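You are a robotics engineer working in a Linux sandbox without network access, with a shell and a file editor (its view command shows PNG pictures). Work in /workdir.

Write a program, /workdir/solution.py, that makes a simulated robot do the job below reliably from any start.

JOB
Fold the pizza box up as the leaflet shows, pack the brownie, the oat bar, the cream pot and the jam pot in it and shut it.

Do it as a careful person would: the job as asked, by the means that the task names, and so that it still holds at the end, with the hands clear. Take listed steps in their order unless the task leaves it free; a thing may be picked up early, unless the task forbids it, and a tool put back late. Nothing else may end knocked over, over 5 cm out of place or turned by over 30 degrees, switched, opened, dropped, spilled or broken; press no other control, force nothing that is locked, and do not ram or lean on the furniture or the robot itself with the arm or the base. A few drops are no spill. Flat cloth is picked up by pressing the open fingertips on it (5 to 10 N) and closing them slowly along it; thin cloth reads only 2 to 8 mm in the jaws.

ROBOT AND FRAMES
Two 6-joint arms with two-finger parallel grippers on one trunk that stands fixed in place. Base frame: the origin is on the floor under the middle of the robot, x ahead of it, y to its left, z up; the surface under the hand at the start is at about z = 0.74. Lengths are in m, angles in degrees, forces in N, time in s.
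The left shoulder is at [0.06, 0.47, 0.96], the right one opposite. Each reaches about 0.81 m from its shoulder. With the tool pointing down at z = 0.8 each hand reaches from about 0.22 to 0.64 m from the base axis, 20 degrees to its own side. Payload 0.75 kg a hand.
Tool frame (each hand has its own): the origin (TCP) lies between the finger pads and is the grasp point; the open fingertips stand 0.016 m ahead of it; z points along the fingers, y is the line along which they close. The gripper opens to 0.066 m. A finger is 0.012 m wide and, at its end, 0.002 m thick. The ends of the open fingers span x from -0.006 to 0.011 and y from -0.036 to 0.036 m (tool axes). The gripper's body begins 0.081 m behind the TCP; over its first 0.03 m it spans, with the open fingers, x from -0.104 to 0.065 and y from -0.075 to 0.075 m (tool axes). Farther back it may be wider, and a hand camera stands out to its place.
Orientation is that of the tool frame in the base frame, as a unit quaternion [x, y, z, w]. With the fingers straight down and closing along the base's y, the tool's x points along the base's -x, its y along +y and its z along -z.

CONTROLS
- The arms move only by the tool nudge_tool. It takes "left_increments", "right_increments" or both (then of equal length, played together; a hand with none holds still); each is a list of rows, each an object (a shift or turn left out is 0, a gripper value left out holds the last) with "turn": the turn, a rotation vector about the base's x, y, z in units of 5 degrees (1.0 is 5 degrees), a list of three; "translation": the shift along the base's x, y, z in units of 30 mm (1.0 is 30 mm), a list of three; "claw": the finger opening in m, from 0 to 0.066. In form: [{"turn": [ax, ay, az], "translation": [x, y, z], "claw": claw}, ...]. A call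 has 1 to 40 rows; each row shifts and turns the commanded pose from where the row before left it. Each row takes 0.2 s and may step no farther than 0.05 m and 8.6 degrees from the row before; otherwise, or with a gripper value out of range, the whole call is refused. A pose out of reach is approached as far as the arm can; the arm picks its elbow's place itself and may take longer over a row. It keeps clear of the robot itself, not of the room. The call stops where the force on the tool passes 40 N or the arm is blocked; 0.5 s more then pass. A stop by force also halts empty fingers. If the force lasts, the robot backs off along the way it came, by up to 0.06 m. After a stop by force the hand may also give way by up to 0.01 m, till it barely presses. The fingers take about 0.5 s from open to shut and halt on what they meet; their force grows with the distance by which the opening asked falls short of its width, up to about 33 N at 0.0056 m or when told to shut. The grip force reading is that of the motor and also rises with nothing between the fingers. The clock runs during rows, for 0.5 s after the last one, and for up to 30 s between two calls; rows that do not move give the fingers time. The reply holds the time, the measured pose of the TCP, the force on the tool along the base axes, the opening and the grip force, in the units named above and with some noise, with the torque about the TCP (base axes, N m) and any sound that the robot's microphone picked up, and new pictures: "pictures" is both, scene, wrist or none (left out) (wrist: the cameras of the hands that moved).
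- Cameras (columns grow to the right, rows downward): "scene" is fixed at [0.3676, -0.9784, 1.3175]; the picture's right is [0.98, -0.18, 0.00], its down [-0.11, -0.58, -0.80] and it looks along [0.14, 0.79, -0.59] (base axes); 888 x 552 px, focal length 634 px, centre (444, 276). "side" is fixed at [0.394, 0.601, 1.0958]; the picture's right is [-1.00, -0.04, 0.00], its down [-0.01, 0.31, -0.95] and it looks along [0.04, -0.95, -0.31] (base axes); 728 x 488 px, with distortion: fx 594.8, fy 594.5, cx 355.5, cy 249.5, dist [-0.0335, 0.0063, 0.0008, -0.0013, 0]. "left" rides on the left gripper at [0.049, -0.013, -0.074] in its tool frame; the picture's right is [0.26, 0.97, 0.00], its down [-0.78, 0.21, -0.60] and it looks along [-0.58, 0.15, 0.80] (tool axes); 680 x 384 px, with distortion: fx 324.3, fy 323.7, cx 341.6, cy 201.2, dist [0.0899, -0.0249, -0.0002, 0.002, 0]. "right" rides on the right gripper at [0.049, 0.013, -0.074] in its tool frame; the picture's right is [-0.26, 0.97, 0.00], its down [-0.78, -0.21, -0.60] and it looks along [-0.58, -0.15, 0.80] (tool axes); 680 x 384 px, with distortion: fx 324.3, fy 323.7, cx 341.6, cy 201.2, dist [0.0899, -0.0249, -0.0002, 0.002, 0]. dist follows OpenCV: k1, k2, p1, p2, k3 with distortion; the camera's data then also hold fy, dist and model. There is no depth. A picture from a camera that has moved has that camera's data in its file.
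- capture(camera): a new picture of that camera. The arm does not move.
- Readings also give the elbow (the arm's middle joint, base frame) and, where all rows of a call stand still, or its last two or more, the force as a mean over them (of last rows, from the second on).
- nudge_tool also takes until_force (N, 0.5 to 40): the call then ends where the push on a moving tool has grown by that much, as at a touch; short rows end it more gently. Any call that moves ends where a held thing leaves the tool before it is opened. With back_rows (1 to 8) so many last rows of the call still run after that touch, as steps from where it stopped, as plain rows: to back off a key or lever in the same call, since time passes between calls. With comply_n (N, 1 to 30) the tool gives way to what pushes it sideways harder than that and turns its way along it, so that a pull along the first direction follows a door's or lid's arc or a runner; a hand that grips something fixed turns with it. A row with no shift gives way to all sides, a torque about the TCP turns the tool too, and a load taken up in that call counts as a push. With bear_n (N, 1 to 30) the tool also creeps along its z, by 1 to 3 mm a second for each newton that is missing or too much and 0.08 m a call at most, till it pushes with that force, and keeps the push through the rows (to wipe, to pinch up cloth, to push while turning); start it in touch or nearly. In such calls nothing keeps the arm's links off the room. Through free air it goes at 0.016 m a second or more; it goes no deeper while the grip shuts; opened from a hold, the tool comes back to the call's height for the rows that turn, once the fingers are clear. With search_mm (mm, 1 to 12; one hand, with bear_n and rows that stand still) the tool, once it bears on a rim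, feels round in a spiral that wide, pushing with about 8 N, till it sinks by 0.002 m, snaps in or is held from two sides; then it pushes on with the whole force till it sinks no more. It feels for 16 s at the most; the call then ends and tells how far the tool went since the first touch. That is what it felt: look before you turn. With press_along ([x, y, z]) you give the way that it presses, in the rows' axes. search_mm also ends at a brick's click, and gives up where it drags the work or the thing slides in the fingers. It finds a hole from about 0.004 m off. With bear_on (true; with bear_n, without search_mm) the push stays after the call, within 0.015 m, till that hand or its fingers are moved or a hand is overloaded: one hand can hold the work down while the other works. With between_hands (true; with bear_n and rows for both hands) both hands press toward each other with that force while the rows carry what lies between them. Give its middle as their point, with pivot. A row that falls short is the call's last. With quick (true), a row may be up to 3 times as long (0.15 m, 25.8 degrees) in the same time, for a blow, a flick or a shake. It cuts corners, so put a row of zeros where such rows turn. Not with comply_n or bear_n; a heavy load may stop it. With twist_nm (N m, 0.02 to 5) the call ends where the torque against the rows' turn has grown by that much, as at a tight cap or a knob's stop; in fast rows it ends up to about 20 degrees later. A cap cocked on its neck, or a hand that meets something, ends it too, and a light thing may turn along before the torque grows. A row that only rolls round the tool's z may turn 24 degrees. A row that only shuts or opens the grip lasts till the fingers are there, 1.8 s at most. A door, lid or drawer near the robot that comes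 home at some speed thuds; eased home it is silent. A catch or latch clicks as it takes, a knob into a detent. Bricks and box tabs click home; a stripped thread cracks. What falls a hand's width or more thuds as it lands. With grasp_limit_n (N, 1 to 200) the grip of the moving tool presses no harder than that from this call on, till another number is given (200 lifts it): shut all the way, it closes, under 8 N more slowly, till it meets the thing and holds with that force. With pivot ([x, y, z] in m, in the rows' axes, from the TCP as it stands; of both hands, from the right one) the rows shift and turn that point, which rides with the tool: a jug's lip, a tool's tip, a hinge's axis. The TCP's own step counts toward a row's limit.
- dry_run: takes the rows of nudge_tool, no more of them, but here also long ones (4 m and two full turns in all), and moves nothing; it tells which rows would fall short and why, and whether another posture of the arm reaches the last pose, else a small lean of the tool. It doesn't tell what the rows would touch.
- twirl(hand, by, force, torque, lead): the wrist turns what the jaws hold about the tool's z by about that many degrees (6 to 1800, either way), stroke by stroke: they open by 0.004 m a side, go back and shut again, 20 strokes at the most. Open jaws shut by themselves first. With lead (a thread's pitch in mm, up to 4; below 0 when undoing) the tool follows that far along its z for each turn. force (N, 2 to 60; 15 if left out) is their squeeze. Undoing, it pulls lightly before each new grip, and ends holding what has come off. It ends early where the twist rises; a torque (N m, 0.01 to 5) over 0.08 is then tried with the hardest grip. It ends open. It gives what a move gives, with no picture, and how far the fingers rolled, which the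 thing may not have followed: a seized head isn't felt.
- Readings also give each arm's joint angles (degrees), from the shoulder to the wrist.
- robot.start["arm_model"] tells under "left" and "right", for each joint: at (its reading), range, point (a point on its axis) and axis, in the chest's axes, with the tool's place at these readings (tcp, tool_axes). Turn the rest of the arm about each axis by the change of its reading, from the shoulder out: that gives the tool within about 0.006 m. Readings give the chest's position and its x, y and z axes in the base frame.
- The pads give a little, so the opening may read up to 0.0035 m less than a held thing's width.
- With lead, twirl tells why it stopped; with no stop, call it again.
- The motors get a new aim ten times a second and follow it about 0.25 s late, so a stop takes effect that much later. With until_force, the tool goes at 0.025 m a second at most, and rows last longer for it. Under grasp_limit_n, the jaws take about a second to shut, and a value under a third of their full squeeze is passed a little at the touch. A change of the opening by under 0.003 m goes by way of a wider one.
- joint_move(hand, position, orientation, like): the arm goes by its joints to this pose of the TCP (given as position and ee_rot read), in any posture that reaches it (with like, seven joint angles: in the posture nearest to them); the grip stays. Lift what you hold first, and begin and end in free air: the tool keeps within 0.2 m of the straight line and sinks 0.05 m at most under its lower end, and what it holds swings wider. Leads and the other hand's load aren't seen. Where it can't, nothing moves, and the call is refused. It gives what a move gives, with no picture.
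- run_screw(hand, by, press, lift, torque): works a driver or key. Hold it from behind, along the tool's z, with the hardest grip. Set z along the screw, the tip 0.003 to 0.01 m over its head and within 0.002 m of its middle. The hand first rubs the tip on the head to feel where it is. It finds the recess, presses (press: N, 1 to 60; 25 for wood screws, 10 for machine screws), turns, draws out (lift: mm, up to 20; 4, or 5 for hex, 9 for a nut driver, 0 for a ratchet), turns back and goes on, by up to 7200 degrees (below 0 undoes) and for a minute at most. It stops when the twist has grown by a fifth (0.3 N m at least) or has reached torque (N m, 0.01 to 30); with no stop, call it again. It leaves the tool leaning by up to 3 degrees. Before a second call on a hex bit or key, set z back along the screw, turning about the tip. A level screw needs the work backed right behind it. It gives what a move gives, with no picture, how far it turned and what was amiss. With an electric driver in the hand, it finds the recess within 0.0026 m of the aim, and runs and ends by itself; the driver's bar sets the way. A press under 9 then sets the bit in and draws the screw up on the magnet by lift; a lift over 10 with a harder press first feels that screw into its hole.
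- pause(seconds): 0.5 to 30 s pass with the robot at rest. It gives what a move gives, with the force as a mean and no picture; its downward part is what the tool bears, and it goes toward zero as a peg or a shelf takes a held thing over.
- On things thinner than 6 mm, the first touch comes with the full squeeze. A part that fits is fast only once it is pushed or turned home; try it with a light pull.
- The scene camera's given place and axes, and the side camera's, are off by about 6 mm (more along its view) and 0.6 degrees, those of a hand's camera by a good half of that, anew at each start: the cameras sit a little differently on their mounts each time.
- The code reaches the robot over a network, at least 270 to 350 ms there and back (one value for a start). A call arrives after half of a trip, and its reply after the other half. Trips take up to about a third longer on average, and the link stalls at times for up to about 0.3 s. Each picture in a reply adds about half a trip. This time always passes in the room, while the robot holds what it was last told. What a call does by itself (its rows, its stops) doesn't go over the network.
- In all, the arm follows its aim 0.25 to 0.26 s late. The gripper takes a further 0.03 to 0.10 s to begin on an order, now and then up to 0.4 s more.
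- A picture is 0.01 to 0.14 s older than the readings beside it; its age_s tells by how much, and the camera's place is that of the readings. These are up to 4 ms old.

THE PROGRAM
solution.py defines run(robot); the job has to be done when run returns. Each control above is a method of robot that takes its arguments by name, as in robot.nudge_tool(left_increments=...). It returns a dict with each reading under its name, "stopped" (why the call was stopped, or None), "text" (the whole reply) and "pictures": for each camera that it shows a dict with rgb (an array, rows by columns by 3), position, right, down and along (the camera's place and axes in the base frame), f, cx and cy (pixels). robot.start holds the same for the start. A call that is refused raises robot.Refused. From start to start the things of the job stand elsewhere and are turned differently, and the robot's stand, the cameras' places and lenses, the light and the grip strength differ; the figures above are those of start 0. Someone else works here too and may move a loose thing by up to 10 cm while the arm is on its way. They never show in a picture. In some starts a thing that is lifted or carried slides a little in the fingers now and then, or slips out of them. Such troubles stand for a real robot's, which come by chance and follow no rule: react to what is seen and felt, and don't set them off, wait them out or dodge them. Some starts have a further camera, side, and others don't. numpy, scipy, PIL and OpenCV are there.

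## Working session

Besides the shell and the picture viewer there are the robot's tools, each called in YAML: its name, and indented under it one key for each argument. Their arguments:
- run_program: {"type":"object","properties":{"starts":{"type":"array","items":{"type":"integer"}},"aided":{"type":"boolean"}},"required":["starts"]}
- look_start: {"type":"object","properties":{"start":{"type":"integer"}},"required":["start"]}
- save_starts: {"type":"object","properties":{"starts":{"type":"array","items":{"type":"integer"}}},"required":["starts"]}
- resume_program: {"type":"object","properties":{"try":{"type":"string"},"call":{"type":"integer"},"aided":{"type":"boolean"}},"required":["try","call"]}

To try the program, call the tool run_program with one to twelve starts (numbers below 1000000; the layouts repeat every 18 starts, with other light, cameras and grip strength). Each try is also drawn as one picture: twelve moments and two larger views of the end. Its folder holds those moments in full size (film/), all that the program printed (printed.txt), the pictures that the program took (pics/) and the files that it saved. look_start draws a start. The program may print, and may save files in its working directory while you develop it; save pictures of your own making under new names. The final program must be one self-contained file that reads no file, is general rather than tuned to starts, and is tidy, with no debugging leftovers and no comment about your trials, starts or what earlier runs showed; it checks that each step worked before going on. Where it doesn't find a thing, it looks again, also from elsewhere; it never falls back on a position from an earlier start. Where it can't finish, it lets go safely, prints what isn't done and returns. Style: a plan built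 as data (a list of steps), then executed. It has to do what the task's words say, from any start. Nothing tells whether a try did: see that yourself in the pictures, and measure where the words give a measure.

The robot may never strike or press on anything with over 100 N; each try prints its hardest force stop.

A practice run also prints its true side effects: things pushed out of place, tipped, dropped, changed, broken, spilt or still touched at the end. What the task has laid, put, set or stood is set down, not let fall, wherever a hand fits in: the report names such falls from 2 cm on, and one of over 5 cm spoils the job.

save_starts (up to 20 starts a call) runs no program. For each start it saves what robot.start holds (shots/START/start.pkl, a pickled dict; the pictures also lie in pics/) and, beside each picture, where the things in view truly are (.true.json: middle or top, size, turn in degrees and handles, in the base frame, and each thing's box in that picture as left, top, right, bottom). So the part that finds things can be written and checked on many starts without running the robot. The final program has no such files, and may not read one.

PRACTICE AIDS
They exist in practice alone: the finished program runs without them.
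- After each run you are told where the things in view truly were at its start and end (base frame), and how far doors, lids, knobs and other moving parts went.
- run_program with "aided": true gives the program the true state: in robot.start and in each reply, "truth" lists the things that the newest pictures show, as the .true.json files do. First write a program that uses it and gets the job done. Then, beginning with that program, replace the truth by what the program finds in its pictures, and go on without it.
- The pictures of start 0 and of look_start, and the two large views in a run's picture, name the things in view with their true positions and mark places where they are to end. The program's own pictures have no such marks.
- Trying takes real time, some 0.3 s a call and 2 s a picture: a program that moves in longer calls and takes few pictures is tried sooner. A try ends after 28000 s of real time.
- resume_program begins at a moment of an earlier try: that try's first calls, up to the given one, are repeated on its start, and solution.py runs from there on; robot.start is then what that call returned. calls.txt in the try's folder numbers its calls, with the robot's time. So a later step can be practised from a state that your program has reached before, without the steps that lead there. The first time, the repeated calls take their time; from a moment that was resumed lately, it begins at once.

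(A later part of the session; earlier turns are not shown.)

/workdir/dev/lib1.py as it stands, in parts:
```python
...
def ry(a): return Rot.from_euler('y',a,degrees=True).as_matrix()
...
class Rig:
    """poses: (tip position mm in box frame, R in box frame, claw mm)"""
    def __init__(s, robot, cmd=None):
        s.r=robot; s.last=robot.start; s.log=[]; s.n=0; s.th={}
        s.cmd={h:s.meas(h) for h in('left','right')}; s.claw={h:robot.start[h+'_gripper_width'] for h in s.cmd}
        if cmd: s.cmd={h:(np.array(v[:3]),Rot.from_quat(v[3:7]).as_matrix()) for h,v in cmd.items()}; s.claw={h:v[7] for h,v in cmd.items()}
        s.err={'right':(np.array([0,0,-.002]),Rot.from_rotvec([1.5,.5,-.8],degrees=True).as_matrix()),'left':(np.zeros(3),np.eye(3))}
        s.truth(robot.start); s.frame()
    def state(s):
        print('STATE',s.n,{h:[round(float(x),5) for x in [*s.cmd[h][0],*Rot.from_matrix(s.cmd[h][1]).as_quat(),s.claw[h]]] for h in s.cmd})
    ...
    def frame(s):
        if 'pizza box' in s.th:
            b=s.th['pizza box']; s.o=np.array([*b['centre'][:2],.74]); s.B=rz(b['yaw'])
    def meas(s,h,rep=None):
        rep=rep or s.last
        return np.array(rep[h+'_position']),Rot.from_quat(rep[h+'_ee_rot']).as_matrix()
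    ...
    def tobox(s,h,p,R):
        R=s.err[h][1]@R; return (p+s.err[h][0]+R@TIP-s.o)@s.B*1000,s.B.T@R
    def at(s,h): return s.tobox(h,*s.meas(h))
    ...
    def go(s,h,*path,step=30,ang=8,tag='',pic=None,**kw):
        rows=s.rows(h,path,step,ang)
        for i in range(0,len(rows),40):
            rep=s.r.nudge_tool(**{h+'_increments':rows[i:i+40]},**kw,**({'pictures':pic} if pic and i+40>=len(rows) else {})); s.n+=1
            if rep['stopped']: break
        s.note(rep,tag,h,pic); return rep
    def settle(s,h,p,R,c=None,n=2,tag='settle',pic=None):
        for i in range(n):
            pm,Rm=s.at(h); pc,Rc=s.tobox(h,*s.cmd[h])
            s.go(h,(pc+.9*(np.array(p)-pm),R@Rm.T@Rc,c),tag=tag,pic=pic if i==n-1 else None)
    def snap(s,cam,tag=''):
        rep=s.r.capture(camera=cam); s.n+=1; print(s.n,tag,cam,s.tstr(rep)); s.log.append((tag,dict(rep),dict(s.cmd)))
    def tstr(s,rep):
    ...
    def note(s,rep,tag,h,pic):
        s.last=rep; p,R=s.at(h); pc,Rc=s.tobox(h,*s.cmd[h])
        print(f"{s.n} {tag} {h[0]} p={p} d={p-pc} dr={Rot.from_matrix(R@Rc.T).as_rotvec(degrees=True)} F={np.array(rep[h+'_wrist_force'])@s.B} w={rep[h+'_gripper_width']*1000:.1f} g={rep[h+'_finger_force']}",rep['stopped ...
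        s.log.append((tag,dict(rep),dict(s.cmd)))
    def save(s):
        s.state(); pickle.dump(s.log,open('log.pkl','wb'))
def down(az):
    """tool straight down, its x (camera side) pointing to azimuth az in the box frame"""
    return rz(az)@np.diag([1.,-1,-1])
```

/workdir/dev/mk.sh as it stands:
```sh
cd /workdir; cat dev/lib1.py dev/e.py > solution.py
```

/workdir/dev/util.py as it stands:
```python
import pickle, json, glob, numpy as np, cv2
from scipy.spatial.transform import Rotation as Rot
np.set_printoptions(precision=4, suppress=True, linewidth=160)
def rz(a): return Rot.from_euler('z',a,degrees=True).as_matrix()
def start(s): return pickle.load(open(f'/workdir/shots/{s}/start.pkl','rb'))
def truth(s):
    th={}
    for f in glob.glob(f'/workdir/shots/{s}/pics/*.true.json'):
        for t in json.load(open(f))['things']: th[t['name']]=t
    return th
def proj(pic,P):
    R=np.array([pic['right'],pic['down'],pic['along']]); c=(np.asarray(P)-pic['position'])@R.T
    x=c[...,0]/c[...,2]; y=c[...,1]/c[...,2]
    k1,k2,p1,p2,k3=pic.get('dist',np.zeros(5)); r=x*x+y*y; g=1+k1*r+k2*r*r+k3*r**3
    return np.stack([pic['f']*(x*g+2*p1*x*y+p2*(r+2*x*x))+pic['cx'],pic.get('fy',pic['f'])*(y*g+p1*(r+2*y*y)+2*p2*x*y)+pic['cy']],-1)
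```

View /workdir/dev/a.png

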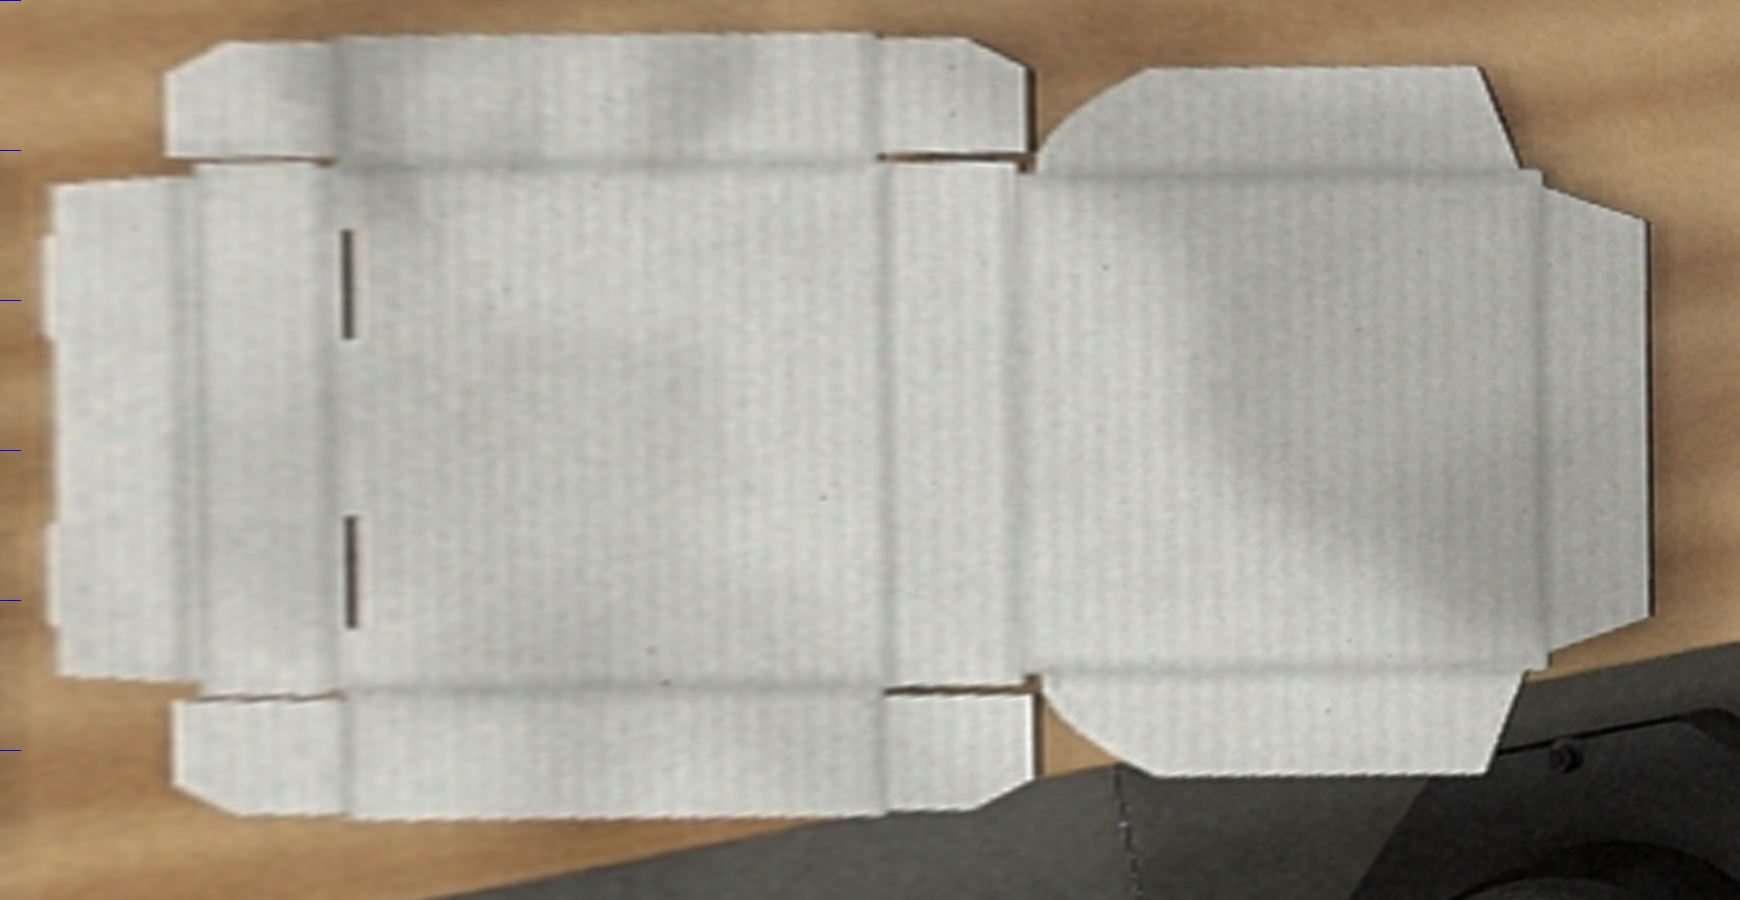

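View /workdir/dev/b.png

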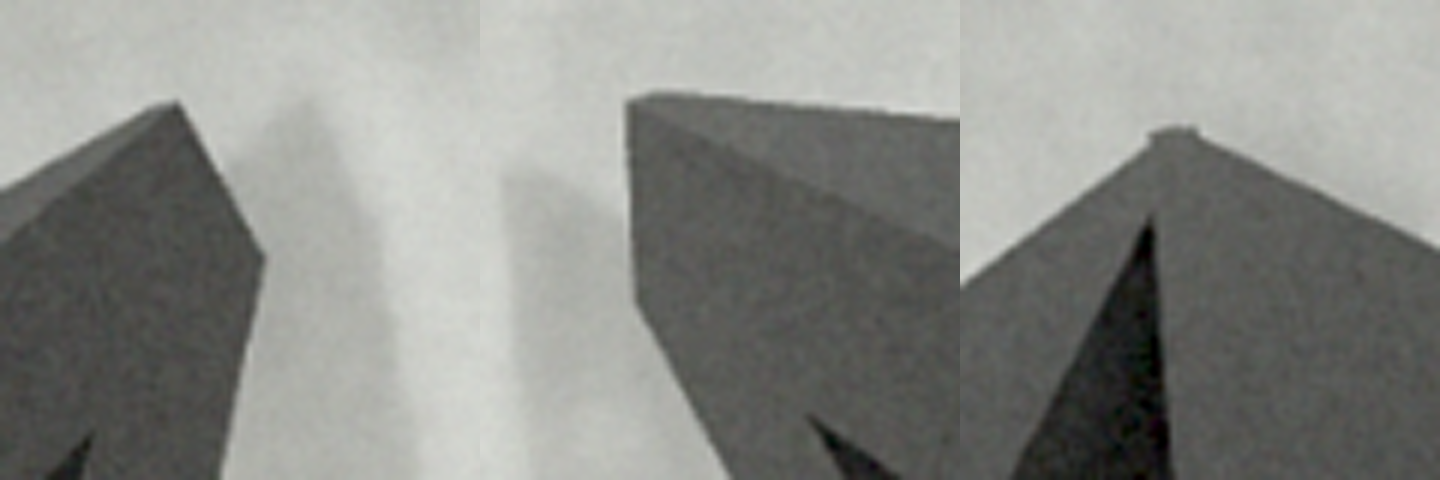

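```bash
cd /workdir/dev; cat > v.py <<'E'
# usage: v.py run cols width  n:cam[:x0,y0,x1,y1] ...
import sys,glob
from util import *
run=sorted(glob.glob(f'/workdir/runs/{int(sys.argv[1]):03d}_*'))[0]; cols,w=int(sys.argv[2]),int(sys.argv[3])
log=pickle.load(open(run+'/log.pkl','rb')); ims=[]
ent={e[3] if len(e)>3 else i+1:e for i,e in enumerate(log)}
for a in sys.argv[4:]:
    t=a.split(':'); cam={'r':'right','l':'left','s':'scene','d':'side'}[t[1]]
    ns=[int(t[0])] if '-' not in t[0] else range(int(t[0].split('-')[0]),int(t[0].split('-')[1])+1)
    for n in ns:
        if n not in ent or cam not in ent[n][1].get('pictures',{}): continue
        im=ent[n][1]['pictures'][cam]['rgb'][:,:,::-1]
        if len(t)>2: c=list(map(int,t[2].split(','))); im=im[c[1]:c[3],c[0]:c[2]]
        im=(255*(im/255.)**.8).astype(np.uint8)
        im=cv2.resize(im,(w,int(im.shape[0]*w/im.shape[1])),interpolation=cv2.INTER_AREA if w<im.shape[1] else cv2.INTER_CUBIC)
        cv2.putText(im,f'{n} {ent[n][0]}',(4,16),0,.55,(0,0,255),2); ims.append(im)
h=max(i.shape[0] for i in ims); ims=[np.pad(i,((0,h-i.shape[0]),(0,0),(0,0))) for i in ims]
while len(ims)%cols: ims.append(np.zeros_like(ims[0]))
cv2.imwrite('/workdir/dev/a.png',np.vstack([np.hstack(ims[r:r+cols]) for r in range(0,len(ims),cols)]))
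E
sed -i 's/s.log.append((tag,dict(rep),dict(s.cmd)))/s.log.append((tag,dict(rep),dict(s.cmd),s.n))/' lib1.py
python3 v.py 3 2 600 11:r 15:r 16:r 18:r
python3 - <<'E'
from util import *
d=start(0); pic=d['pictures']['right']; p=np.array(d['right_position']); R=Rot.from_quat(d['right_ee_rot']).as_matrix()
C=R.T@np.array([pic['right'],pic['down'],pic['along']]).T; o=R.T@(pic['position']-p); print(o,C.T)
K=np.array([[pic['f'],0,pic['cx']],[0,pic['fy'],pic['cy']],[0,0,1]])
for uv in [(229.2,166.5),(243.7,192.5),(454,111.5),(455.7,144.5),(335.5,141)]:
    x=cv2.undistortPoints(np.array([[uv]],float),K,pic['dist'])[0,0]; r=C@[x[0],x[1],1]
    print(uv,(o+r*(0.016-o[2])/r[2])*1000)
E
```

```text
[ 0.0476  0.0125 -0.0735] [[-0.2565  0.9666 -0.0008]
 [-0.7758 -0.2063 -0.5962]
 [-0.5764 -0.1523  0.8029]]
(229.2, 166.5) [  5.6116 -35.2756  16.    ]
(243.7, 192.5) [ -4.7715 -35.244   16.    ]
(454, 111.5) [ 5.5866 34.0964 16.    ]
(455.7, 144.5) [-4.9686 34.087  16.    ]
(335.5, 141) [ 5.6381 -0.4572 16.    ]
```

View /workdir/dev/a.png

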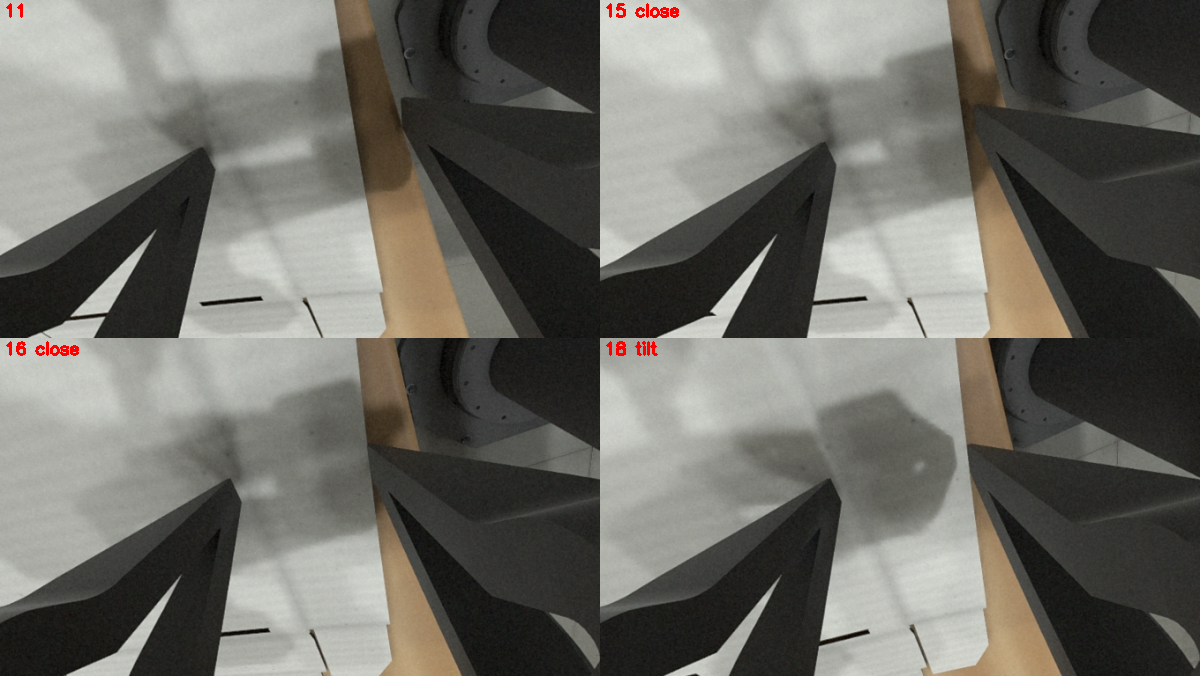

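```bash
cd /workdir; python3 - <<'E'
s=open('dev/lib1.py').read()
s=s.replace("s.last=rep; p,R=s.at(h);","s.last=rep\n        if 'now the measured' in rep['text']: s.cmd[h]=s.meas(h)\n        p,R=s.at(h);")
s=s.replace("' '.join(l for l in rep['text'].split('\\n') if 'sound' in l or 'hear' in l or 'click' in l))","' | '.join(l for l in rep['text'].split('\\n') if not l.startswith(('left','right','clock','chest','stopped'))))")
s=s.replace("    def snap(","""    def rel(s,h,d=(0,0,0),Q=np.eye(3),piv=None,c=None,n=1,**kw):
        pc,Rc=s.tobox(h,*s.cmd[h]); pm=s.at(h)[0]; piv=pm if piv is None else np.array(piv,float)
        return s.go(h,(pc+Q@(pm-piv)+piv-pm+d,Q@Rc,c,n),**kw)
    def snap(""")
open('dev/lib1.py','w').write(s)
E
cat > dev/e.py <<'E'
def run(robot):
    g=Rig(robot); h='right'
    R0=down(90)   # closing along x_b, camera on the lid side
    R=ry(4)@R0
    g.go(h,([110,0,60],R,66),([110,0,8],R,60),tag='near'); g.settle(h,[109,0,6],R)
    bear=dict(bear_n=6,press_along=[0,0,-1])
    g.rel(h,n=10,tag='bear',**bear)
    g.state()
    for w in (54,50,46,42):
        g.rel(h,[-(g.claw[h]*1000-w)/2,0,0],c=w,n=2,tag='close',pic='wrist',**bear)
    for a,w in ((5,42),(5,42),(10,42),(10,42)):
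        p,Rm=g.at(h); piv=p-Rm[:,1]*np.sign(Rm[0,1])*(w/2+1)
        g.rel(h,Q=ry(-a),piv=piv,c=w,n=4,tag='tilt',pic='wrist',**bear)
    g.save()
E
sh dev/mk.sh
```

```text
(no output)
```

run_program:
  starts: [0]
  aided: true

```text
start 0: the program ran to its end; ended at 22 s after 12 calls; force stops 0; side effects: snack box is still touched; picture: runs/004_start0/film.png
truly, at the start (base frame, m): pizza box middle [0.462, -0.25, 0.741], turned 169.0 degrees; brownie middle [0.557, 0.09, 0.757], turned -98.0 degrees; pizza box inside top [0.462, -0.252, 0.743], turned 169.0 degrees; oat bar middle [0.535, 0.0, 0.755], turned -15.0 degrees; cream pot middle [0.449, 0.113, 0.755], turned -102.0 degrees; jam pot middle [0.431, 0.025, 0.755], turned -102.0 degrees; pizza box right side middle [0.356, -0.23, 0.741], turned to 0.0 degrees (shut 90.0, open 0.0); pizza box right front ear middle [0.378, -0.116, 0.741], turned to -0.0 degrees (shut 90.0, open 0.0); pizza box front wall middle [0.484, -0.139, 0.741], turned to -0.0 degrees (shut 90.0, open 0.0); pizza box wall top middle [0.488, -0.114, 0.741], turned to 0.0 degrees (shut 90.0, open 0.0); pizza box right back ear middle [0.335, -0.34, 0.741], turned to 0.0 degrees (shut 90.0, open 0.0); pizza box back wall middle [0.441, -0.361, 0.741], turned to -0.0 degrees (shut 90.0, open 0.0); pizza box inner wall middle [0.493, -0.09, 0.741], turned to 0.0 degrees (shut 90.0, open 0.0); snack tray middle [0.494, 0.057, 0.742], turned -102.0 degrees; pizza box left side middle [0.569, -0.27, 0.741], turned to 0.0 degrees (shut 90.0, open 0.0); pizza box left front ear middle [0.59, -0.157, 0.741], turned to -0.0 degrees (shut 90.0, open 0.0)
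truly, at the end (base frame, m): pizza box middle [0.472, -0.251, 0.741], turned 168.0 degrees; brownie middle [0.557, 0.09, 0.757], turned -98.0 degrees; pizza box inside top [0.471, -0.253, 0.743], turned 168.0 degrees; oat bar middle [0.535, 0.0, 0.755], turned -15.0 degrees; cream pot middle [0.449, 0.113, 0.755], turned -102.0 degrees; jam pot middle [0.431, 0.025, 0.755], turned -102.0 degrees; pizza box right side middle [0.366, -0.229, 0.741], turned to 0.0 degrees (shut 90.0, open 0.0); pizza box right back ear middle [0.343, -0.339, 0.742], turned to 0.0 degrees (shut 90.0, open 0.0); pizza box right front ear middle [0.389, -0.116, 0.742], turned to 0.0 degrees (shut 90.0, open 0.0); pizza box back wall middle [0.449, -0.362, 0.741], turned to 0.0 degrees (shut 90.0, open 0.0); pizza box front wall middle [0.495, -0.14, 0.742], turned to 0.0 degrees (shut 90.0, open 0.0); pizza box wall top middle [0.5, -0.116, 0.742], turned to 0.0 degrees (shut 90.0, open 0.0); pizza box inner wall middle [0.505, -0.092, 0.742], turned to -0.0 degrees (shut 90.0, open 0.0); pizza box left side middle [0.578, -0.273, 0.742], turned to -0.0 degrees (shut 90.0, open 0.0); pizza box right lid wing middle [0.33, -0.451, 0.741], turned to 0.0 degrees (shut 90.0, open 0.0); pizza box left back ear middle [0.554, -0.383, 0.742], turned to 0.0 degrees (shut 90.0, open 0.0)
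truly, parts that move: pizza box right side turns from 90 (shut) to 0 (open) degrees: 0 at the start, 0 to 0.1 on the way, 0 at the end; pizza box right front ear turns from 90 (shut) to 0 (open) degrees: -0 at the start, -0 to -0 on the way, 0 at the end; pizza box front wall turns from 90 (shut) to 0 (open) degrees: -0 at the start, -0 to -0 on the way, 0 at the end; pizza box wall top turns from 90 (shut) to 0 (open) degrees: 0 at the start, 0 to 0 on the way, 0 at the end; pizza box right back ear turns from 90 (shut) to 0 (open) degrees: 0 at the start, 0 to 0 on the way, 0 at the end; pizza box back wall turns from 90 (shut) to 0 (open) degrees: -0 at the start, -0 to -0 on the way, 0 at the end; pizza box inner wall turns from 90 (shut) to 0 (open) degrees: 0 at the start, 0 to 0 on the way, -0 at the end; pizza box left side turns from 90 (shut) to 0 (open) degrees: 0 at the start, 0 to 0 on the way, -0 at the end
1 near r p=[110.5   1.4  16.1] d=[0.5 1.4 8.1] dr=[-0.7 -0.9 -0. ] F=[-2.4 -0.8  3.8] w=59.9 g=0.1   
2 settle r p=[112.2   2.9   4.4] d=[3.5 4.1 5.5] dr=[-0.2 -1.3 -0.1] F=[2.1 4.  3.1] w=59.9 g=0.0   
3 settle r p=[110.7   1.7   3.9] d=[4.9 5.6 3.6] dr=[ 0.1 -1.6  0.1] F=[3.  3.8 2.4] w=59.9 g=0.2   
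4 bear r p=[109.8   0.8   0.1] d=[ 4.   4.6 -0.2] dr=[-0.1 -1.4  0.6] F=[4.8 5.2 7.7] w=60.3 g=1.4   
STATE 4 {'left': [0.3506, 0.0529, 1.022, 0.002, 0.99998, 0.005, -0.003, 0.0659], 'right': [0.3574, -0.22571, 0.75823, -0.64177, 0.76491, -0.04994, 0.0233, 0.06]}
5 close r p=[107.   -0.1  -0.1] d=[ 4.2  3.8 -0.4] dr=[-0.2 -1.5  0.3] F=[5.4 5.6 8.3] w=54.4 g=1.5   box=[0. 0. 1.] yaw=169.0 tilt=0 
6 close r p=[106.2  -0.2  -0.1] d=[ 5.3  3.6 -0.4] dr=[-0.2 -1.6  0.3] F=[7.5 7.8 6.1] w=50.7 g=1.4   box=[0. 0. 1.] yaw=169.0 tilt=0 
7 close r p=[105.4  -0.7  -0.4] d=[ 6.5  3.1 -0.7] dr=[-0.1 -1.7  0.7] F=[10.2  7.4 10.1] w=47.4 g=3.3   box=[0. 0. 1.] yaw=169.0 tilt=0 
8 close r p=[105.1  -1.1  -0.6] d=[ 8.3  2.8 -0.9] dr=[-0.1 -1.5  0.7] F=[ 9.1  5.  10.5] w=43.3 g=3.3   box=[-3.1  0.4  2. ] yaw=169.0 tilt=0 
9 tilt r p=[99.6 -1.3  0.3] d=[ 2.7  2.6 -1.9] dr=[-0.7 -0.9 -0.1] F=[ 7.9  6.9 11.9] w=42.2 g=0.1   box=[-9.2  0.2  1. ] yaw=168.0 tilt=0 
10 tilt r p=[99.1 -1.1  2.5] d=[ 2.3  2.8 -1.7] dr=[-0.5 -0.8 -0.1] F=[6.2 5.3 9.1] w=41.8 g=0.1   box=[-9.2  0.2  1. ] yaw=168.0 tilt=0 
11 tilt r p=[98.4 -0.3  5.9] d=[ 2.3  3.5 -2. ] dr=[-0.4 -1.  -0.5] F=[6.6 7.2 9.7] w=41.4 g=0.1   box=[-9.  -0.7  1. ] yaw=168.0 tilt=0 
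12 tilt r p=[96.8 -0.2  9.5] d=[ 2.1  3.7 -2. ] dr=[-0.  -1.1 -0.6] F=[6.7 7.1 9. ] w=41.4 g=0.0   box=[-10.   -0.9   1. ] yaw=168.0 tilt=0 
STATE 12 {'left': [0.3506, 0.0529, 1.022, 0.002, 0.99998, 0.005, -0.003, 0.0659], 'right': [0.37632, -0.22938, 0.76803, -0.62677, 0.75108, 0.15012, -0.14316, 0.042]}
```

```bash
cd /workdir; cat > dev/e.py <<'E'
def run(robot):
    g=Rig(robot); h='right'
    R0=down(90)   # closing along x_b, camera on the lid side
    R=ry(4)@R0
    g.go(h,([100,0,60],R,66),([100,0,0],R,66),tag='near')
    bear=dict(bear_n=6,press_along=[0,0,-1])
    g.rel(h,n=10,tag='bear',**bear)
    for w in (62,58):
        g.rel(h,[0,0,0],c=w,n=2,tag='close',pic='wrist',**bear)
    for a,w in ((4,54),(4,50),(5,46),(5,42),(5,36),(0,28),(0,20)):
        p,Rm=g.at(h); piv=p-Rm[:,1]*np.sign(Rm[0,1])*(w/2+1)
        g.rel(h,Q=ry(-a),piv=piv,c=w,n=3,tag='tilt',pic='wrist',**bear)
    g.save()
E
sh dev/mk.sh
```

```text
(no output)
```

run_program:
  starts: [0]
  aided: true

```text
start 0: the program ran to its end; ended at 24 s after 11 calls; force stops 0; side effects: snack box is still touched; picture: runs/005_start0/film.png
truly, at the start (base frame, m): pizza box middle [0.462, -0.25, 0.741], turned 169.0 degrees; brownie middle [0.557, 0.09, 0.757], turned -98.0 degrees; pizza box inside top [0.462, -0.252, 0.743], turned 169.0 degrees; oat bar middle [0.535, 0.0, 0.755], turned -15.0 degrees; cream pot middle [0.449, 0.113, 0.755], turned -102.0 degrees; jam pot middle [0.431, 0.025, 0.755], turned -102.0 degrees; pizza box right side middle [0.356, -0.23, 0.741], turned to 0.0 degrees (shut 90.0, open 0.0); pizza box right front ear middle [0.378, -0.116, 0.741], turned to -0.0 degrees (shut 90.0, open 0.0); pizza box front wall middle [0.484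, -0.139, 0.741], turned to -0.0 degrees (shut 90.0, open 0.0); pizza box wall top middle [0.488, -0.114, 0.741], turned to 0.0 degrees (shut 90.0, open 0.0); pizza box right back ear middle [0.335, -0.34, 0.741], turned to 0.0 degrees (shut 90.0, open 0.0); pizza box back wall middle [0.441, -0.361, 0.741], turned to -0.0 degrees (shut 90.0, open 0.0); pizza box inner wall middle [0.493, -0.09, 0.741], turned to 0.0 degrees (shut 90.0, open 0.0); snack tray middle [0.494, 0.057, 0.742], turned -102.0 degrees; pizza box left side middle [0.569, -0.27, 0.741], turned to 0.0 degrees (shut 90.0, open 0.0); pizza box left front ear middle [0.59, -0.157, 0.741], turned to -0.0 degrees (shut 90.0, open 0.0)
truly, at the end (base frame, m): pizza box middle [0.452, -0.245, 0.741], turned 170.0 degrees; brownie middle [0.557, 0.09, 0.757], turned -98.0 degrees; pizza box inside top [0.452, -0.247, 0.743], turned 170.0 degrees; oat bar middle [0.535, 0.0, 0.755], turned -15.0 degrees; cream pot middle [0.449, 0.113, 0.755], turned -102.0 degrees; jam pot middle [0.431, 0.025, 0.755], turned -102.0 degrees; pizza box right side middle [0.345, -0.227, 0.742], turned to 0.2 degrees (shut 90.0, open 0.0); pizza box right back ear middle [0.327, -0.338, 0.742], turned to 0.1 degrees (shut 90.0, open 0.0); pizza box right front ear middle [0.365, -0.113, 0.742], turned to -0.0 degrees (shut 90.0, open 0.0); pizza box back wall middle [0.433, -0.357, 0.741], turned to 0.0 degrees (shut 90.0, open 0.0); pizza box front wall middle [0.471, -0.133, 0.742], turned to 0.0 degrees (shut 90.0, open 0.0); pizza box wall top middle [0.475, -0.109, 0.742], turned to -0.0 degrees (shut 90.0, open 0.0); pizza box inner wall middle [0.479, -0.085, 0.742], turned to -0.0 degrees (shut 90.0, open 0.0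); pizza box left side middle [0.559, -0.263, 0.742], turned to -0.0 degrees (shut 90.0, open 0.0); pizza box right lid wing middle [0.317, -0.45, 0.742], turned to 0.0 degrees (shut 90.0, open 0.0); pizza box left back ear middle [0.54, -0.374, 0.742], turned to 0.0 degrees (shut 90.0, open 0.0)
truly, parts that move: pizza box right side turns from 90 (shut) to 0 (open) degrees: 0 at the start, 0 to 0.2 on the way, 0.2 at the end; pizza box right front ear turns from 90 (shut) to 0 (open) degrees: -0 at the start, -0 to -0 on the way, -0 at the end; pizza box front wall turns from 90 (shut) to 0 (open) degrees: -0 at the start, -0 to -0 on the way, 0 at the end; pizza box wall top turns from 90 (shut) to 0 (open) degrees: 0 at the start, 0 to 0 on the way, -0 at the end; pizza box right back ear turns from 90 (shut) to 0 (open) degrees: 0 at the start, 0 to 0.1 on the way, 0.1 at the end; pizza box back wall turns from 90 (shut) to 0 (open) degrees: -0 at the start, -0 to -0 on the way, 0 at the end; pizza box inner wall turns from 90 (shut) to 0 (open) degrees: 0 at the start, 0 to 0 on the way, -0 at the end; pizza box left side turns from 90 (shut) to 0 (open) degrees: 0 at the start, 0 to 0 on the way, -0 at the end
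1 near r p=[100.1   1.5   7. ] d=[0.1 1.5 7. ] dr=[-0.8 -1.1 -0. ] F=[-2.5 -0.9  3.7] w=65.9 g=0.1   
2 bear r p=[100.3   1.3  -0.1] d=[ 0.3  1.3 -0.1] dr=[-0.7 -1.  -0. ] F=[-1.1 -0.3  6.4] w=65.9 g=0.0   
3 close r p=[101.2   1.4  -0.3] d=[ 1.2  1.4 -0.3] dr=[-0.6 -1.2 -0. ] F=[2.7 3.8 5.7] w=61.8 g=0.1   box=[0. 0. 1.] yaw=169.0 tilt=0 
4 close r p=[101.4   1.3  -0.5] d=[ 1.4  1.3 -0.5] dr=[-0.6 -1.1  0.1] F=[4.2 4.3 9.3] w=58.5 g=1.2   box=[0. 0. 1.] yaw=169.0 tilt=0 
5 tilt r p=[101.7   1.7   0.7] d=[ 1.7  1.7 -1.3] dr=[-0.9 -0.9  0.2] F=[4.5 3.5 9.6] w=53.6 g=0.0   box=[0. 0. 1.] yaw=169.0 tilt=0 
6 tilt r p=[101.2   1.8   2.5] d=[ 1.2  1.8 -1.3] dr=[-1.  -0.8 -0.1] F=[5.1 5.7 8.4] w=50.0 g=0.1   box=[ 1.2 -0.8  1. ] yaw=169.0 tilt=0 
7 tilt r p=[100.8   1.8   4.1] d=[ 1.1  1.8 -1.7] dr=[-0.7 -0.7 -0.2] F=[2.6 3.8 8.7] w=45.5 g=0.1   box=[ 3.3 -1.4  1. ] yaw=170.0 tilt=0 
8 tilt r p=[100.6   2.1   5.7] d=[ 1.3  2.1 -2. ] dr=[-0.6 -0.9 -0.4] F=[3.5 4.4 9.6] w=42.2 g=0.1   box=[ 4.3 -1.2  1. ] yaw=170.0 tilt=0 
9 tilt r p=[100.4   2.4   6.8] d=[ 1.6  2.4 -2.6] dr=[-0.6 -0.8 -0.5] F=[3.4 2.5 7. ] w=35.2 g=0.1   box=[ 6.5 -1.8  1. ] yaw=170.0 tilt=0 
10 tilt r p=[100.7   2.9   5.5] d=[ 2.   2.9 -3.8] dr=[-0.4 -1.  -0.6] F=[2.8 5.6 5.5] w=27.8 g=0.1   box=[ 8.6 -2.4  1. ] yaw=170.0 tilt=0 
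11 tilt r p=[101.4   2.4   4.2] d=[ 2.6  2.4 -5.1] dr=[-0.4 -1.2 -0.4] F=[2.6 2.2 6.7] w=19.2 g=0.1   box=[10.8 -3.   1. ] yaw=170.0 tilt=0 
STATE 11 {'left': [0.3506, 0.0529, 1.022, 0.002, 0.99998, 0.005, -0.003, 0.0659], 'right': [0.37016, -0.23215, 0.76643, -0.63177, 0.7587, 0.11391, -0.11075, 0.02]}
```

```bash
cd /workdir/dev; python3 v.py 5 3 500 3-11:r
```

```text
(no output)
```

View /workdir/dev/a.png

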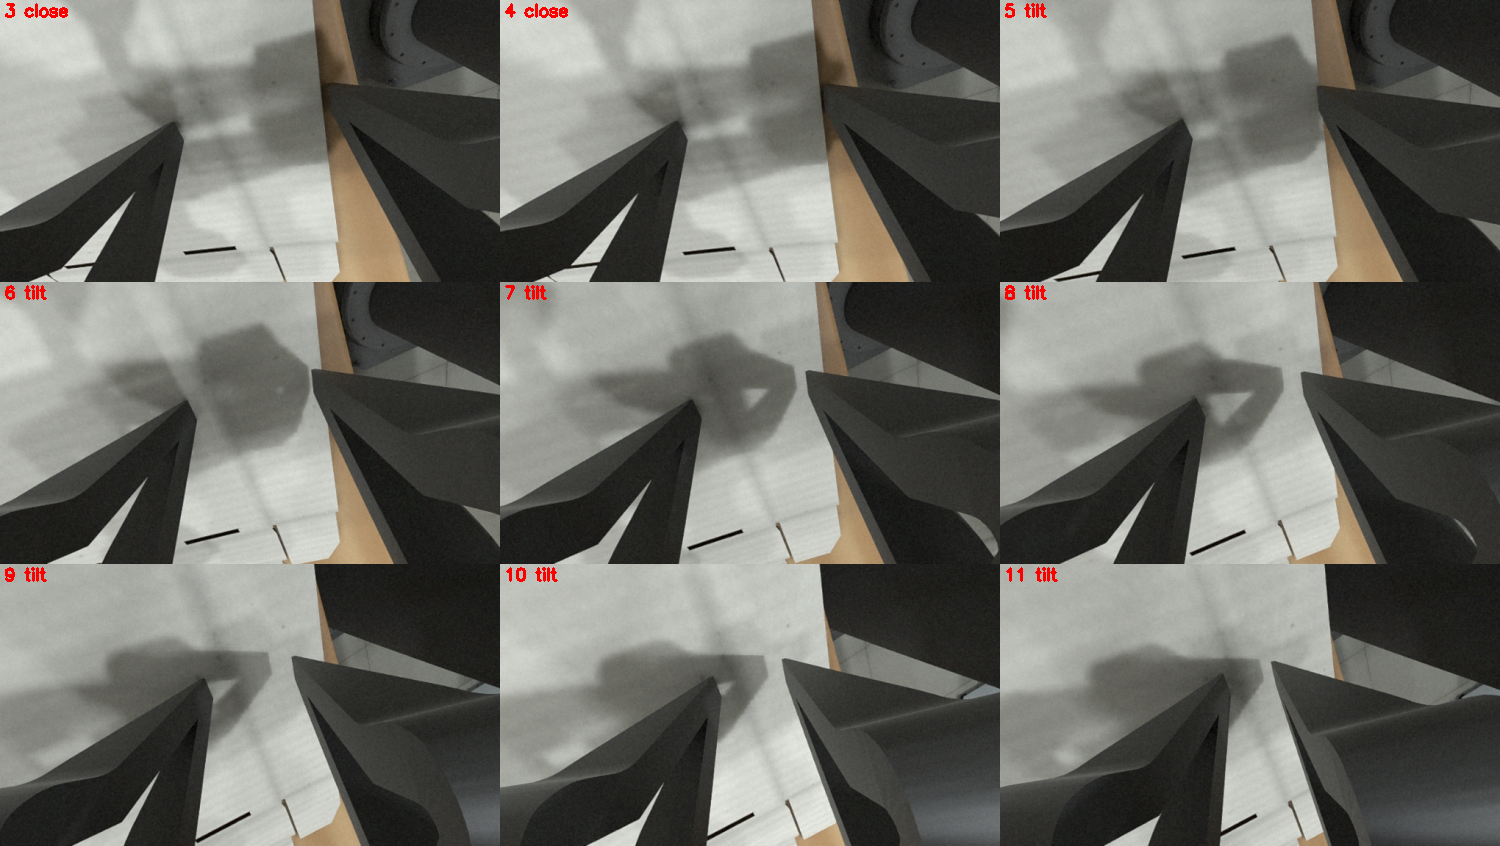

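```bash
cd /workdir; sed -i "s/'right':(np.array(\[0,0,-.002\])/'right':(np.array([0,0,.001])/" dev/lib1.py
python3 - <<'E'
s=open('/workdir/dev/lib1.py').read()
s=s.replace("    def snap(","""    def sync(s,h):
        s.cmd[h]=s.meas(h)
    def snap(""")
open('/workdir/dev/lib1.py','w').write(s)
E
cat > dev/e.py <<'E'
def run(robot):
    g=Rig(robot); h='right'
    R0=down(90)
    for N,t0,rate in ((8,3,1.0),(16,3,1.0),(16,3,.5)):
        g.snap('scene'); g.frame()
        R=ry(t0)@R0
        g.go(h,([97,0,40],R,66),([97,0,3],R,66),tag='near')
        bear=dict(bear_n=N,press_along=[0,0,-1])
        g.rel(h,n=8,tag='bear',**bear)
        w=54
        g.rel(h,[0,0,0],c=w,n=6,tag='close',pic='wrist',**bear)
        for a in (8,10):
            p,Rm=g.at(h); w-=a*rate; piv=p-Rm[:,1]*np.sign(Rm[0,1])*(w/2+1)
            g.rel(h,Q=ry(-a),piv=piv,c=w,n=8,tag='tilt',pic='wrist',**bear)
        g.rel(h,[0,0,30],c=66,tag='up',pic='wrist')
        pm,Rm=g.meas(h); g.cmd[h]=(np.array([*g.cmd[h][0][:2],pm[2]+.006]),g.cmd[h][1])
    g.save()
E
sh dev/mk.sh
```

```text
(no output)
```

run_program:
  starts: [0]
  aided: true

```text
start 0: the program ran to its end; ended at 53 s after 21 calls; force stops 1, the hardest at 40 N; side effects: none; picture: runs/006_start0/film.png
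truly, at the start (base frame, m): pizza box middle [0.462, -0.25, 0.741], turned 169.0 degrees; brownie middle [0.557, 0.09, 0.757], turned -98.0 degrees; pizza box inside top [0.462, -0.252, 0.743], turned 169.0 degrees; oat bar middle [0.535, 0.0, 0.755], turned -15.0 degrees; cream pot middle [0.449, 0.113, 0.755], turned -102.0 degrees; jam pot middle [0.431, 0.025, 0.755], turned -102.0 degrees; pizza box right side middle [0.356, -0.23, 0.741], turned to 0.0 degrees (shut 90.0, open 0.0); pizza box right front ear middle [0.378, -0.116, 0.741], turned to -0.0 degrees (shut 90.0, open 0.0); pizza box front wall middle [0.484, -0.139, 0.741], turned to -0.0 degrees (shut 90.0, open 0.0); pizza box wall top middle [0.488, -0.114, 0.741], turned to 0.0 degrees (shut 90.0, open 0.0); pizza box right back ear middle [0.335, -0.34, 0.741], turned to 0.0 degrees (shut 90.0, open 0.0); pizza box back wall middle [0.441, -0.361, 0.741], turned to -0.0 degrees (shut 90.0, open 0.0); pizza box inner wall middle [0.493, -0.09, 0.741], turned to 0.0 degrees (shut 90.0, open 0.0); snack tray middle [0.494, 0.057, 0.742], turned -102.0 degrees; pizza box left side middle [0.569, -0.27, 0.741], turned to 0.0 degrees (shut 90.0, open 0.0); pizza box left front ear middle [0.59, -0.157, 0.741], turned to -0.0 degrees (shut 90.0, open 0.0)
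truly, at the end (base frame, m): pizza box middle [0.502, -0.253, 0.741], turned 166.0 degrees; brownie middle [0.557, 0.09, 0.757], turned -98.0 degrees; pizza box inside top [0.502, -0.255, 0.743], turned 166.0 degrees; oat bar middle [0.535, 0.0, 0.755], turned -15.0 degrees; cream pot middle [0.449, 0.113, 0.755], turned -102.0 degrees; jam pot middle [0.431, 0.025, 0.755], turned -102.0 degrees; pizza box right side middle [0.397, -0.227, 0.742], turned to 1.1 degrees (shut 90.0, open 0.0); pizza box right back ear middle [0.37, -0.337, 0.742], turned to 1.0 degrees (shut 90.0, open 0.0); pizza box right front ear middle [0.425, -0.115, 0.742], turned to 0.5 degrees (shut 90.0, open 0.0); pizza box back wall middle [0.475, -0.363, 0.742], turned to 0.1 degrees (shut 90.0, open 0.0); pizza box front wall middle [0.529, -0.143, 0.742], turned to 0.3 degrees (shut 90.0, open 0.0); pizza box wall top middle [0.535, -0.119, 0.742], turned to -0.0 degrees (shut 90.0, open 0.0); pizza box inner wall middle [0.541, -0.095, 0.742], turned to -0.0 degrees (shut 90.0, open 0.0); pizza box left side middle [0.607, -0.279, 0.742], turned to 0.1 degrees (shut 90.0, open 0.0); pizza box right lid wing middle [0.353, -0.447, 0.742], turned to 0.0 degrees (shut 90.0, open 0.0); pizza box left back ear middle [0.58, -0.388, 0.742], turned to 0.2 degrees (shut 90.0, open 0.0)
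truly, parts that move: pizza box right side turns from 90 (shut) to 0 (open) degrees: 0 at the start, 0 to 10 on the way, 1.1 at the end; pizza box right front ear turns from 90 (shut) to 0 (open) degrees: -0 at the start, -0 to 0.6 on the way, 0.5 at the end; pizza box front wall turns from 90 (shut) to 0 (open) degrees: -0 at the start, -0 to 0.8 on the way, 0.3 at the end; pizza box wall top turns from 90 (shut) to 0 (open) degrees: 0 at the start, -0.1 to 0 on the way, -0 at the end; pizza box right back ear turns from 90 (shut) to 0 (open) degrees: 0 at the start, 0 to 1 on the way, 1 at the end; pizza box back wall turns from 90 (shut) to 0 (open) degrees: -0 at the start, -0 to 0.3 on the way, 0.1 at the end; pizza box inner wall turns from 90 (shut) to 0 (open) degrees: 0 at the start, 0 to 0 on the way, -0 at the end; pizza box left side turns from 90 (shut) to 0 (open) degrees: 0 at the start, 0 to 0.1 on the way, 0.1 at the end
=[-2.9 -0.6  1. ] yaw=169.0 tilt=0 
7 up r p=[103.3   5.3  19.5] d=[  7.    5.3 -20.1] dr=[ 0.6 -2.1 -0.1] F=[-3.7 -3.  -4.6] w=65.5 g=0.0  RS=1 box=[-12.2  -0.3   1. ] yaw=168.0 tilt=0 
8  scene RS=1 box=[-12.2  -0.3   1. ] yaw=168.0 tilt=0
9 near r p=[97.5  1.4 14.1] d=[ 0.5  1.4 11.1] dr=[-0.7 -1.   0.1] F=[-1.2 -0.3  2.3] w=65.5 g=0.0   
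10 bear r p=[97.7  1.7  2.3] d=[ 0.7  1.7 -0.7] dr=[-0.6 -0.9  0.3] F=[ 1.4  3.3 13.8] w=65.9 g=0.5   
11 close r p=[98.6 -0.8  2. ] d=[ 1.6 -0.8 -1. ] dr=[-0.9 -0.9  0.4] F=[ 5.1  5.4 17.9] w=58.5 g=14.1  RS=1 box=[-0.8 -1.2  1. ] yaw=168.0 tilt=0 
12 tilt r p=[98.8 -0.5  5.6] d=[ 2.  -0.5 -0.8] dr=[-1.1 -0.3  0.2] F=[ 9.9  7.9 19.3] w=51.1 g=15.6  FW=1 RBE=1 RS=10 box=[-4.9 -1.   1. ] yaw=168.0 tilt=0 
13 tilt r p=[95.2 -0.5  8.1] d=[-1.1 -0.5 -1.5] dr=[-1.  -0.3 -0.5] F=[ 4.7  6.4 17.4] w=35.5 g=0.0  FW=1 RBE=1 RFE=1 box=[-7.8 -1.7  1. ] yaw=167.0 tilt=0 
14 up r p=[96.8 -1.8 10.9] d=[0. 0. 0.] dr=[0. 0. 0.] F=[1.8 0.6 0.7] w=43.7 g=0.0 stopped in row 1 (right hand): the force on the tool passed its limit at 40 N (the readings are from after the stop); the commanded pose is now the measured one FW=1 RBE=1 box=[-14.5  -4.1   1. ] yaw=167.0 tilt=0 stops so far: 1, the hardest at 40 N
15  scene FW=1 RBE=1 box=[-14.5  -4.1   1. ] yaw=167.0 tilt=0
16 near r p=[93.7 -1.5  3.2] d=[-3.3 -1.5  0.2] dr=[-0.7  0.3  0.1] F=[-1.2 -0.6  5.8] w=65.5 g=0.2   stops so far: 1, the hardest at 40 N
17 bear r p=[93.3 -1.6  3.1] d=[-3.7 -1.6  0.1] dr=[-0.8  0.6  0.2] F=[ 2.1  2.6 16.6] w=65.9 g=1.0   stops so far: 1, the hardest at 40 N
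18 close r p=[98.6 -1.8  2.2] d=[ 1.6 -1.8 -0.8] dr=[-0.4 -0.   0.8] F=[ 7.8  5.5 17.6] w=54.8 g=4.6  RBE=1 box=[-6.3  0.6  1. ] yaw=167.0 tilt=0 stops so far: 1, the hardest at 40 N
19 tilt r p=[92.  -3.8  4.6] d=[-4.9 -3.8 -2. ] dr=[-1.   1.4  0. ] F=[ 6.5  7.  17.1] w=49.2 g=0.0  RBE=1 RS=1 box=[-10.2  -0.3   1. ] yaw=166.0 tilt=0 stops so far: 1, the hardest at 40 N
20 tilt r p=[89.8 -3.1  8.2] d=[-6.6 -3.1 -2.4] dr=[-0.9  1.6 -0.3] F=[ 6.5  6.9 17.8] w=44.0 g=0.1  RBE=1 RS=1 box=[-10.   -1.3   1. ] yaw=166.0 tilt=0 stops so far: 1, the hardest at 40 N
21 up r p=[99.5  3.1 13.4] d=[  3.2   3.1 -27.2] dr=[ 0.6 -1.1  0.4] F=[-2.2 -2.  -3.4] w=65.9 g=0.0  RBE=1 RS=1 box=[-13.1  -1.    1. ] yaw=166.0 tilt=0 stops so far: 1, the hardest at 40 N
STATE 21 {'left': [0.3506, 0.0529, 1.022, 0.002, 0.99998, 0.005, -0.003, 0.0659], 'right': [0.39918, -0.23026, 0.7738, -0.62191, 0.7732, 0.08872, -0.08665, 0.066]}
```

```bash
cd /workdir; python3 - <<'E'
s=open('/workdir/dev/lib1.py').read()
s=s.replace("'chest','stopped')","'chest','stopped','stops so')")
open('/workdir/dev/lib1.py','w').write(s)
E
cat > dev/e.py <<'E'
def run(robot):
    g=Rig(robot); h='right'
    R0=down(90)
    g.go(h,([-145,60,40],R0,0),([-145,60,-6],R0,0),tag='near')
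    g.go(h,([-100,60,-6],R0,0),step=10,tag='push')
    g.go(h,([-105,60,80],R0,0),tag='up',pic='both'); g.frame()
    R=ry(15)@R0
    g.go(h,([105,0,50],R,66),([105,0,-10],R,66),tag='near',pic='wrist')
    g.state()
    def pinch(a,w,xin=78,z=-3):
        return (np.array([xin,0,z])+ry(a)@[w/2+1,0,0],ry(a)@R0,w)
    g.go(h,pinch(15,52),tag='in',pic='wrist',step=5)
    for a,w in ((5,48),(-5,44),(-15,36),(-15,26),(-10,15),(0,8)):
        g.go(h,pinch(a,w,xin=min(82,78+(52-w)/8)),tag='lift',pic='wrist',step=3,ang=3)
    g.go(h,pinch(0,66,60,5),tag='rel',pic='both',step=10)
    g.save()
E
sh dev/mk.sh
```

```text
(no output)
```

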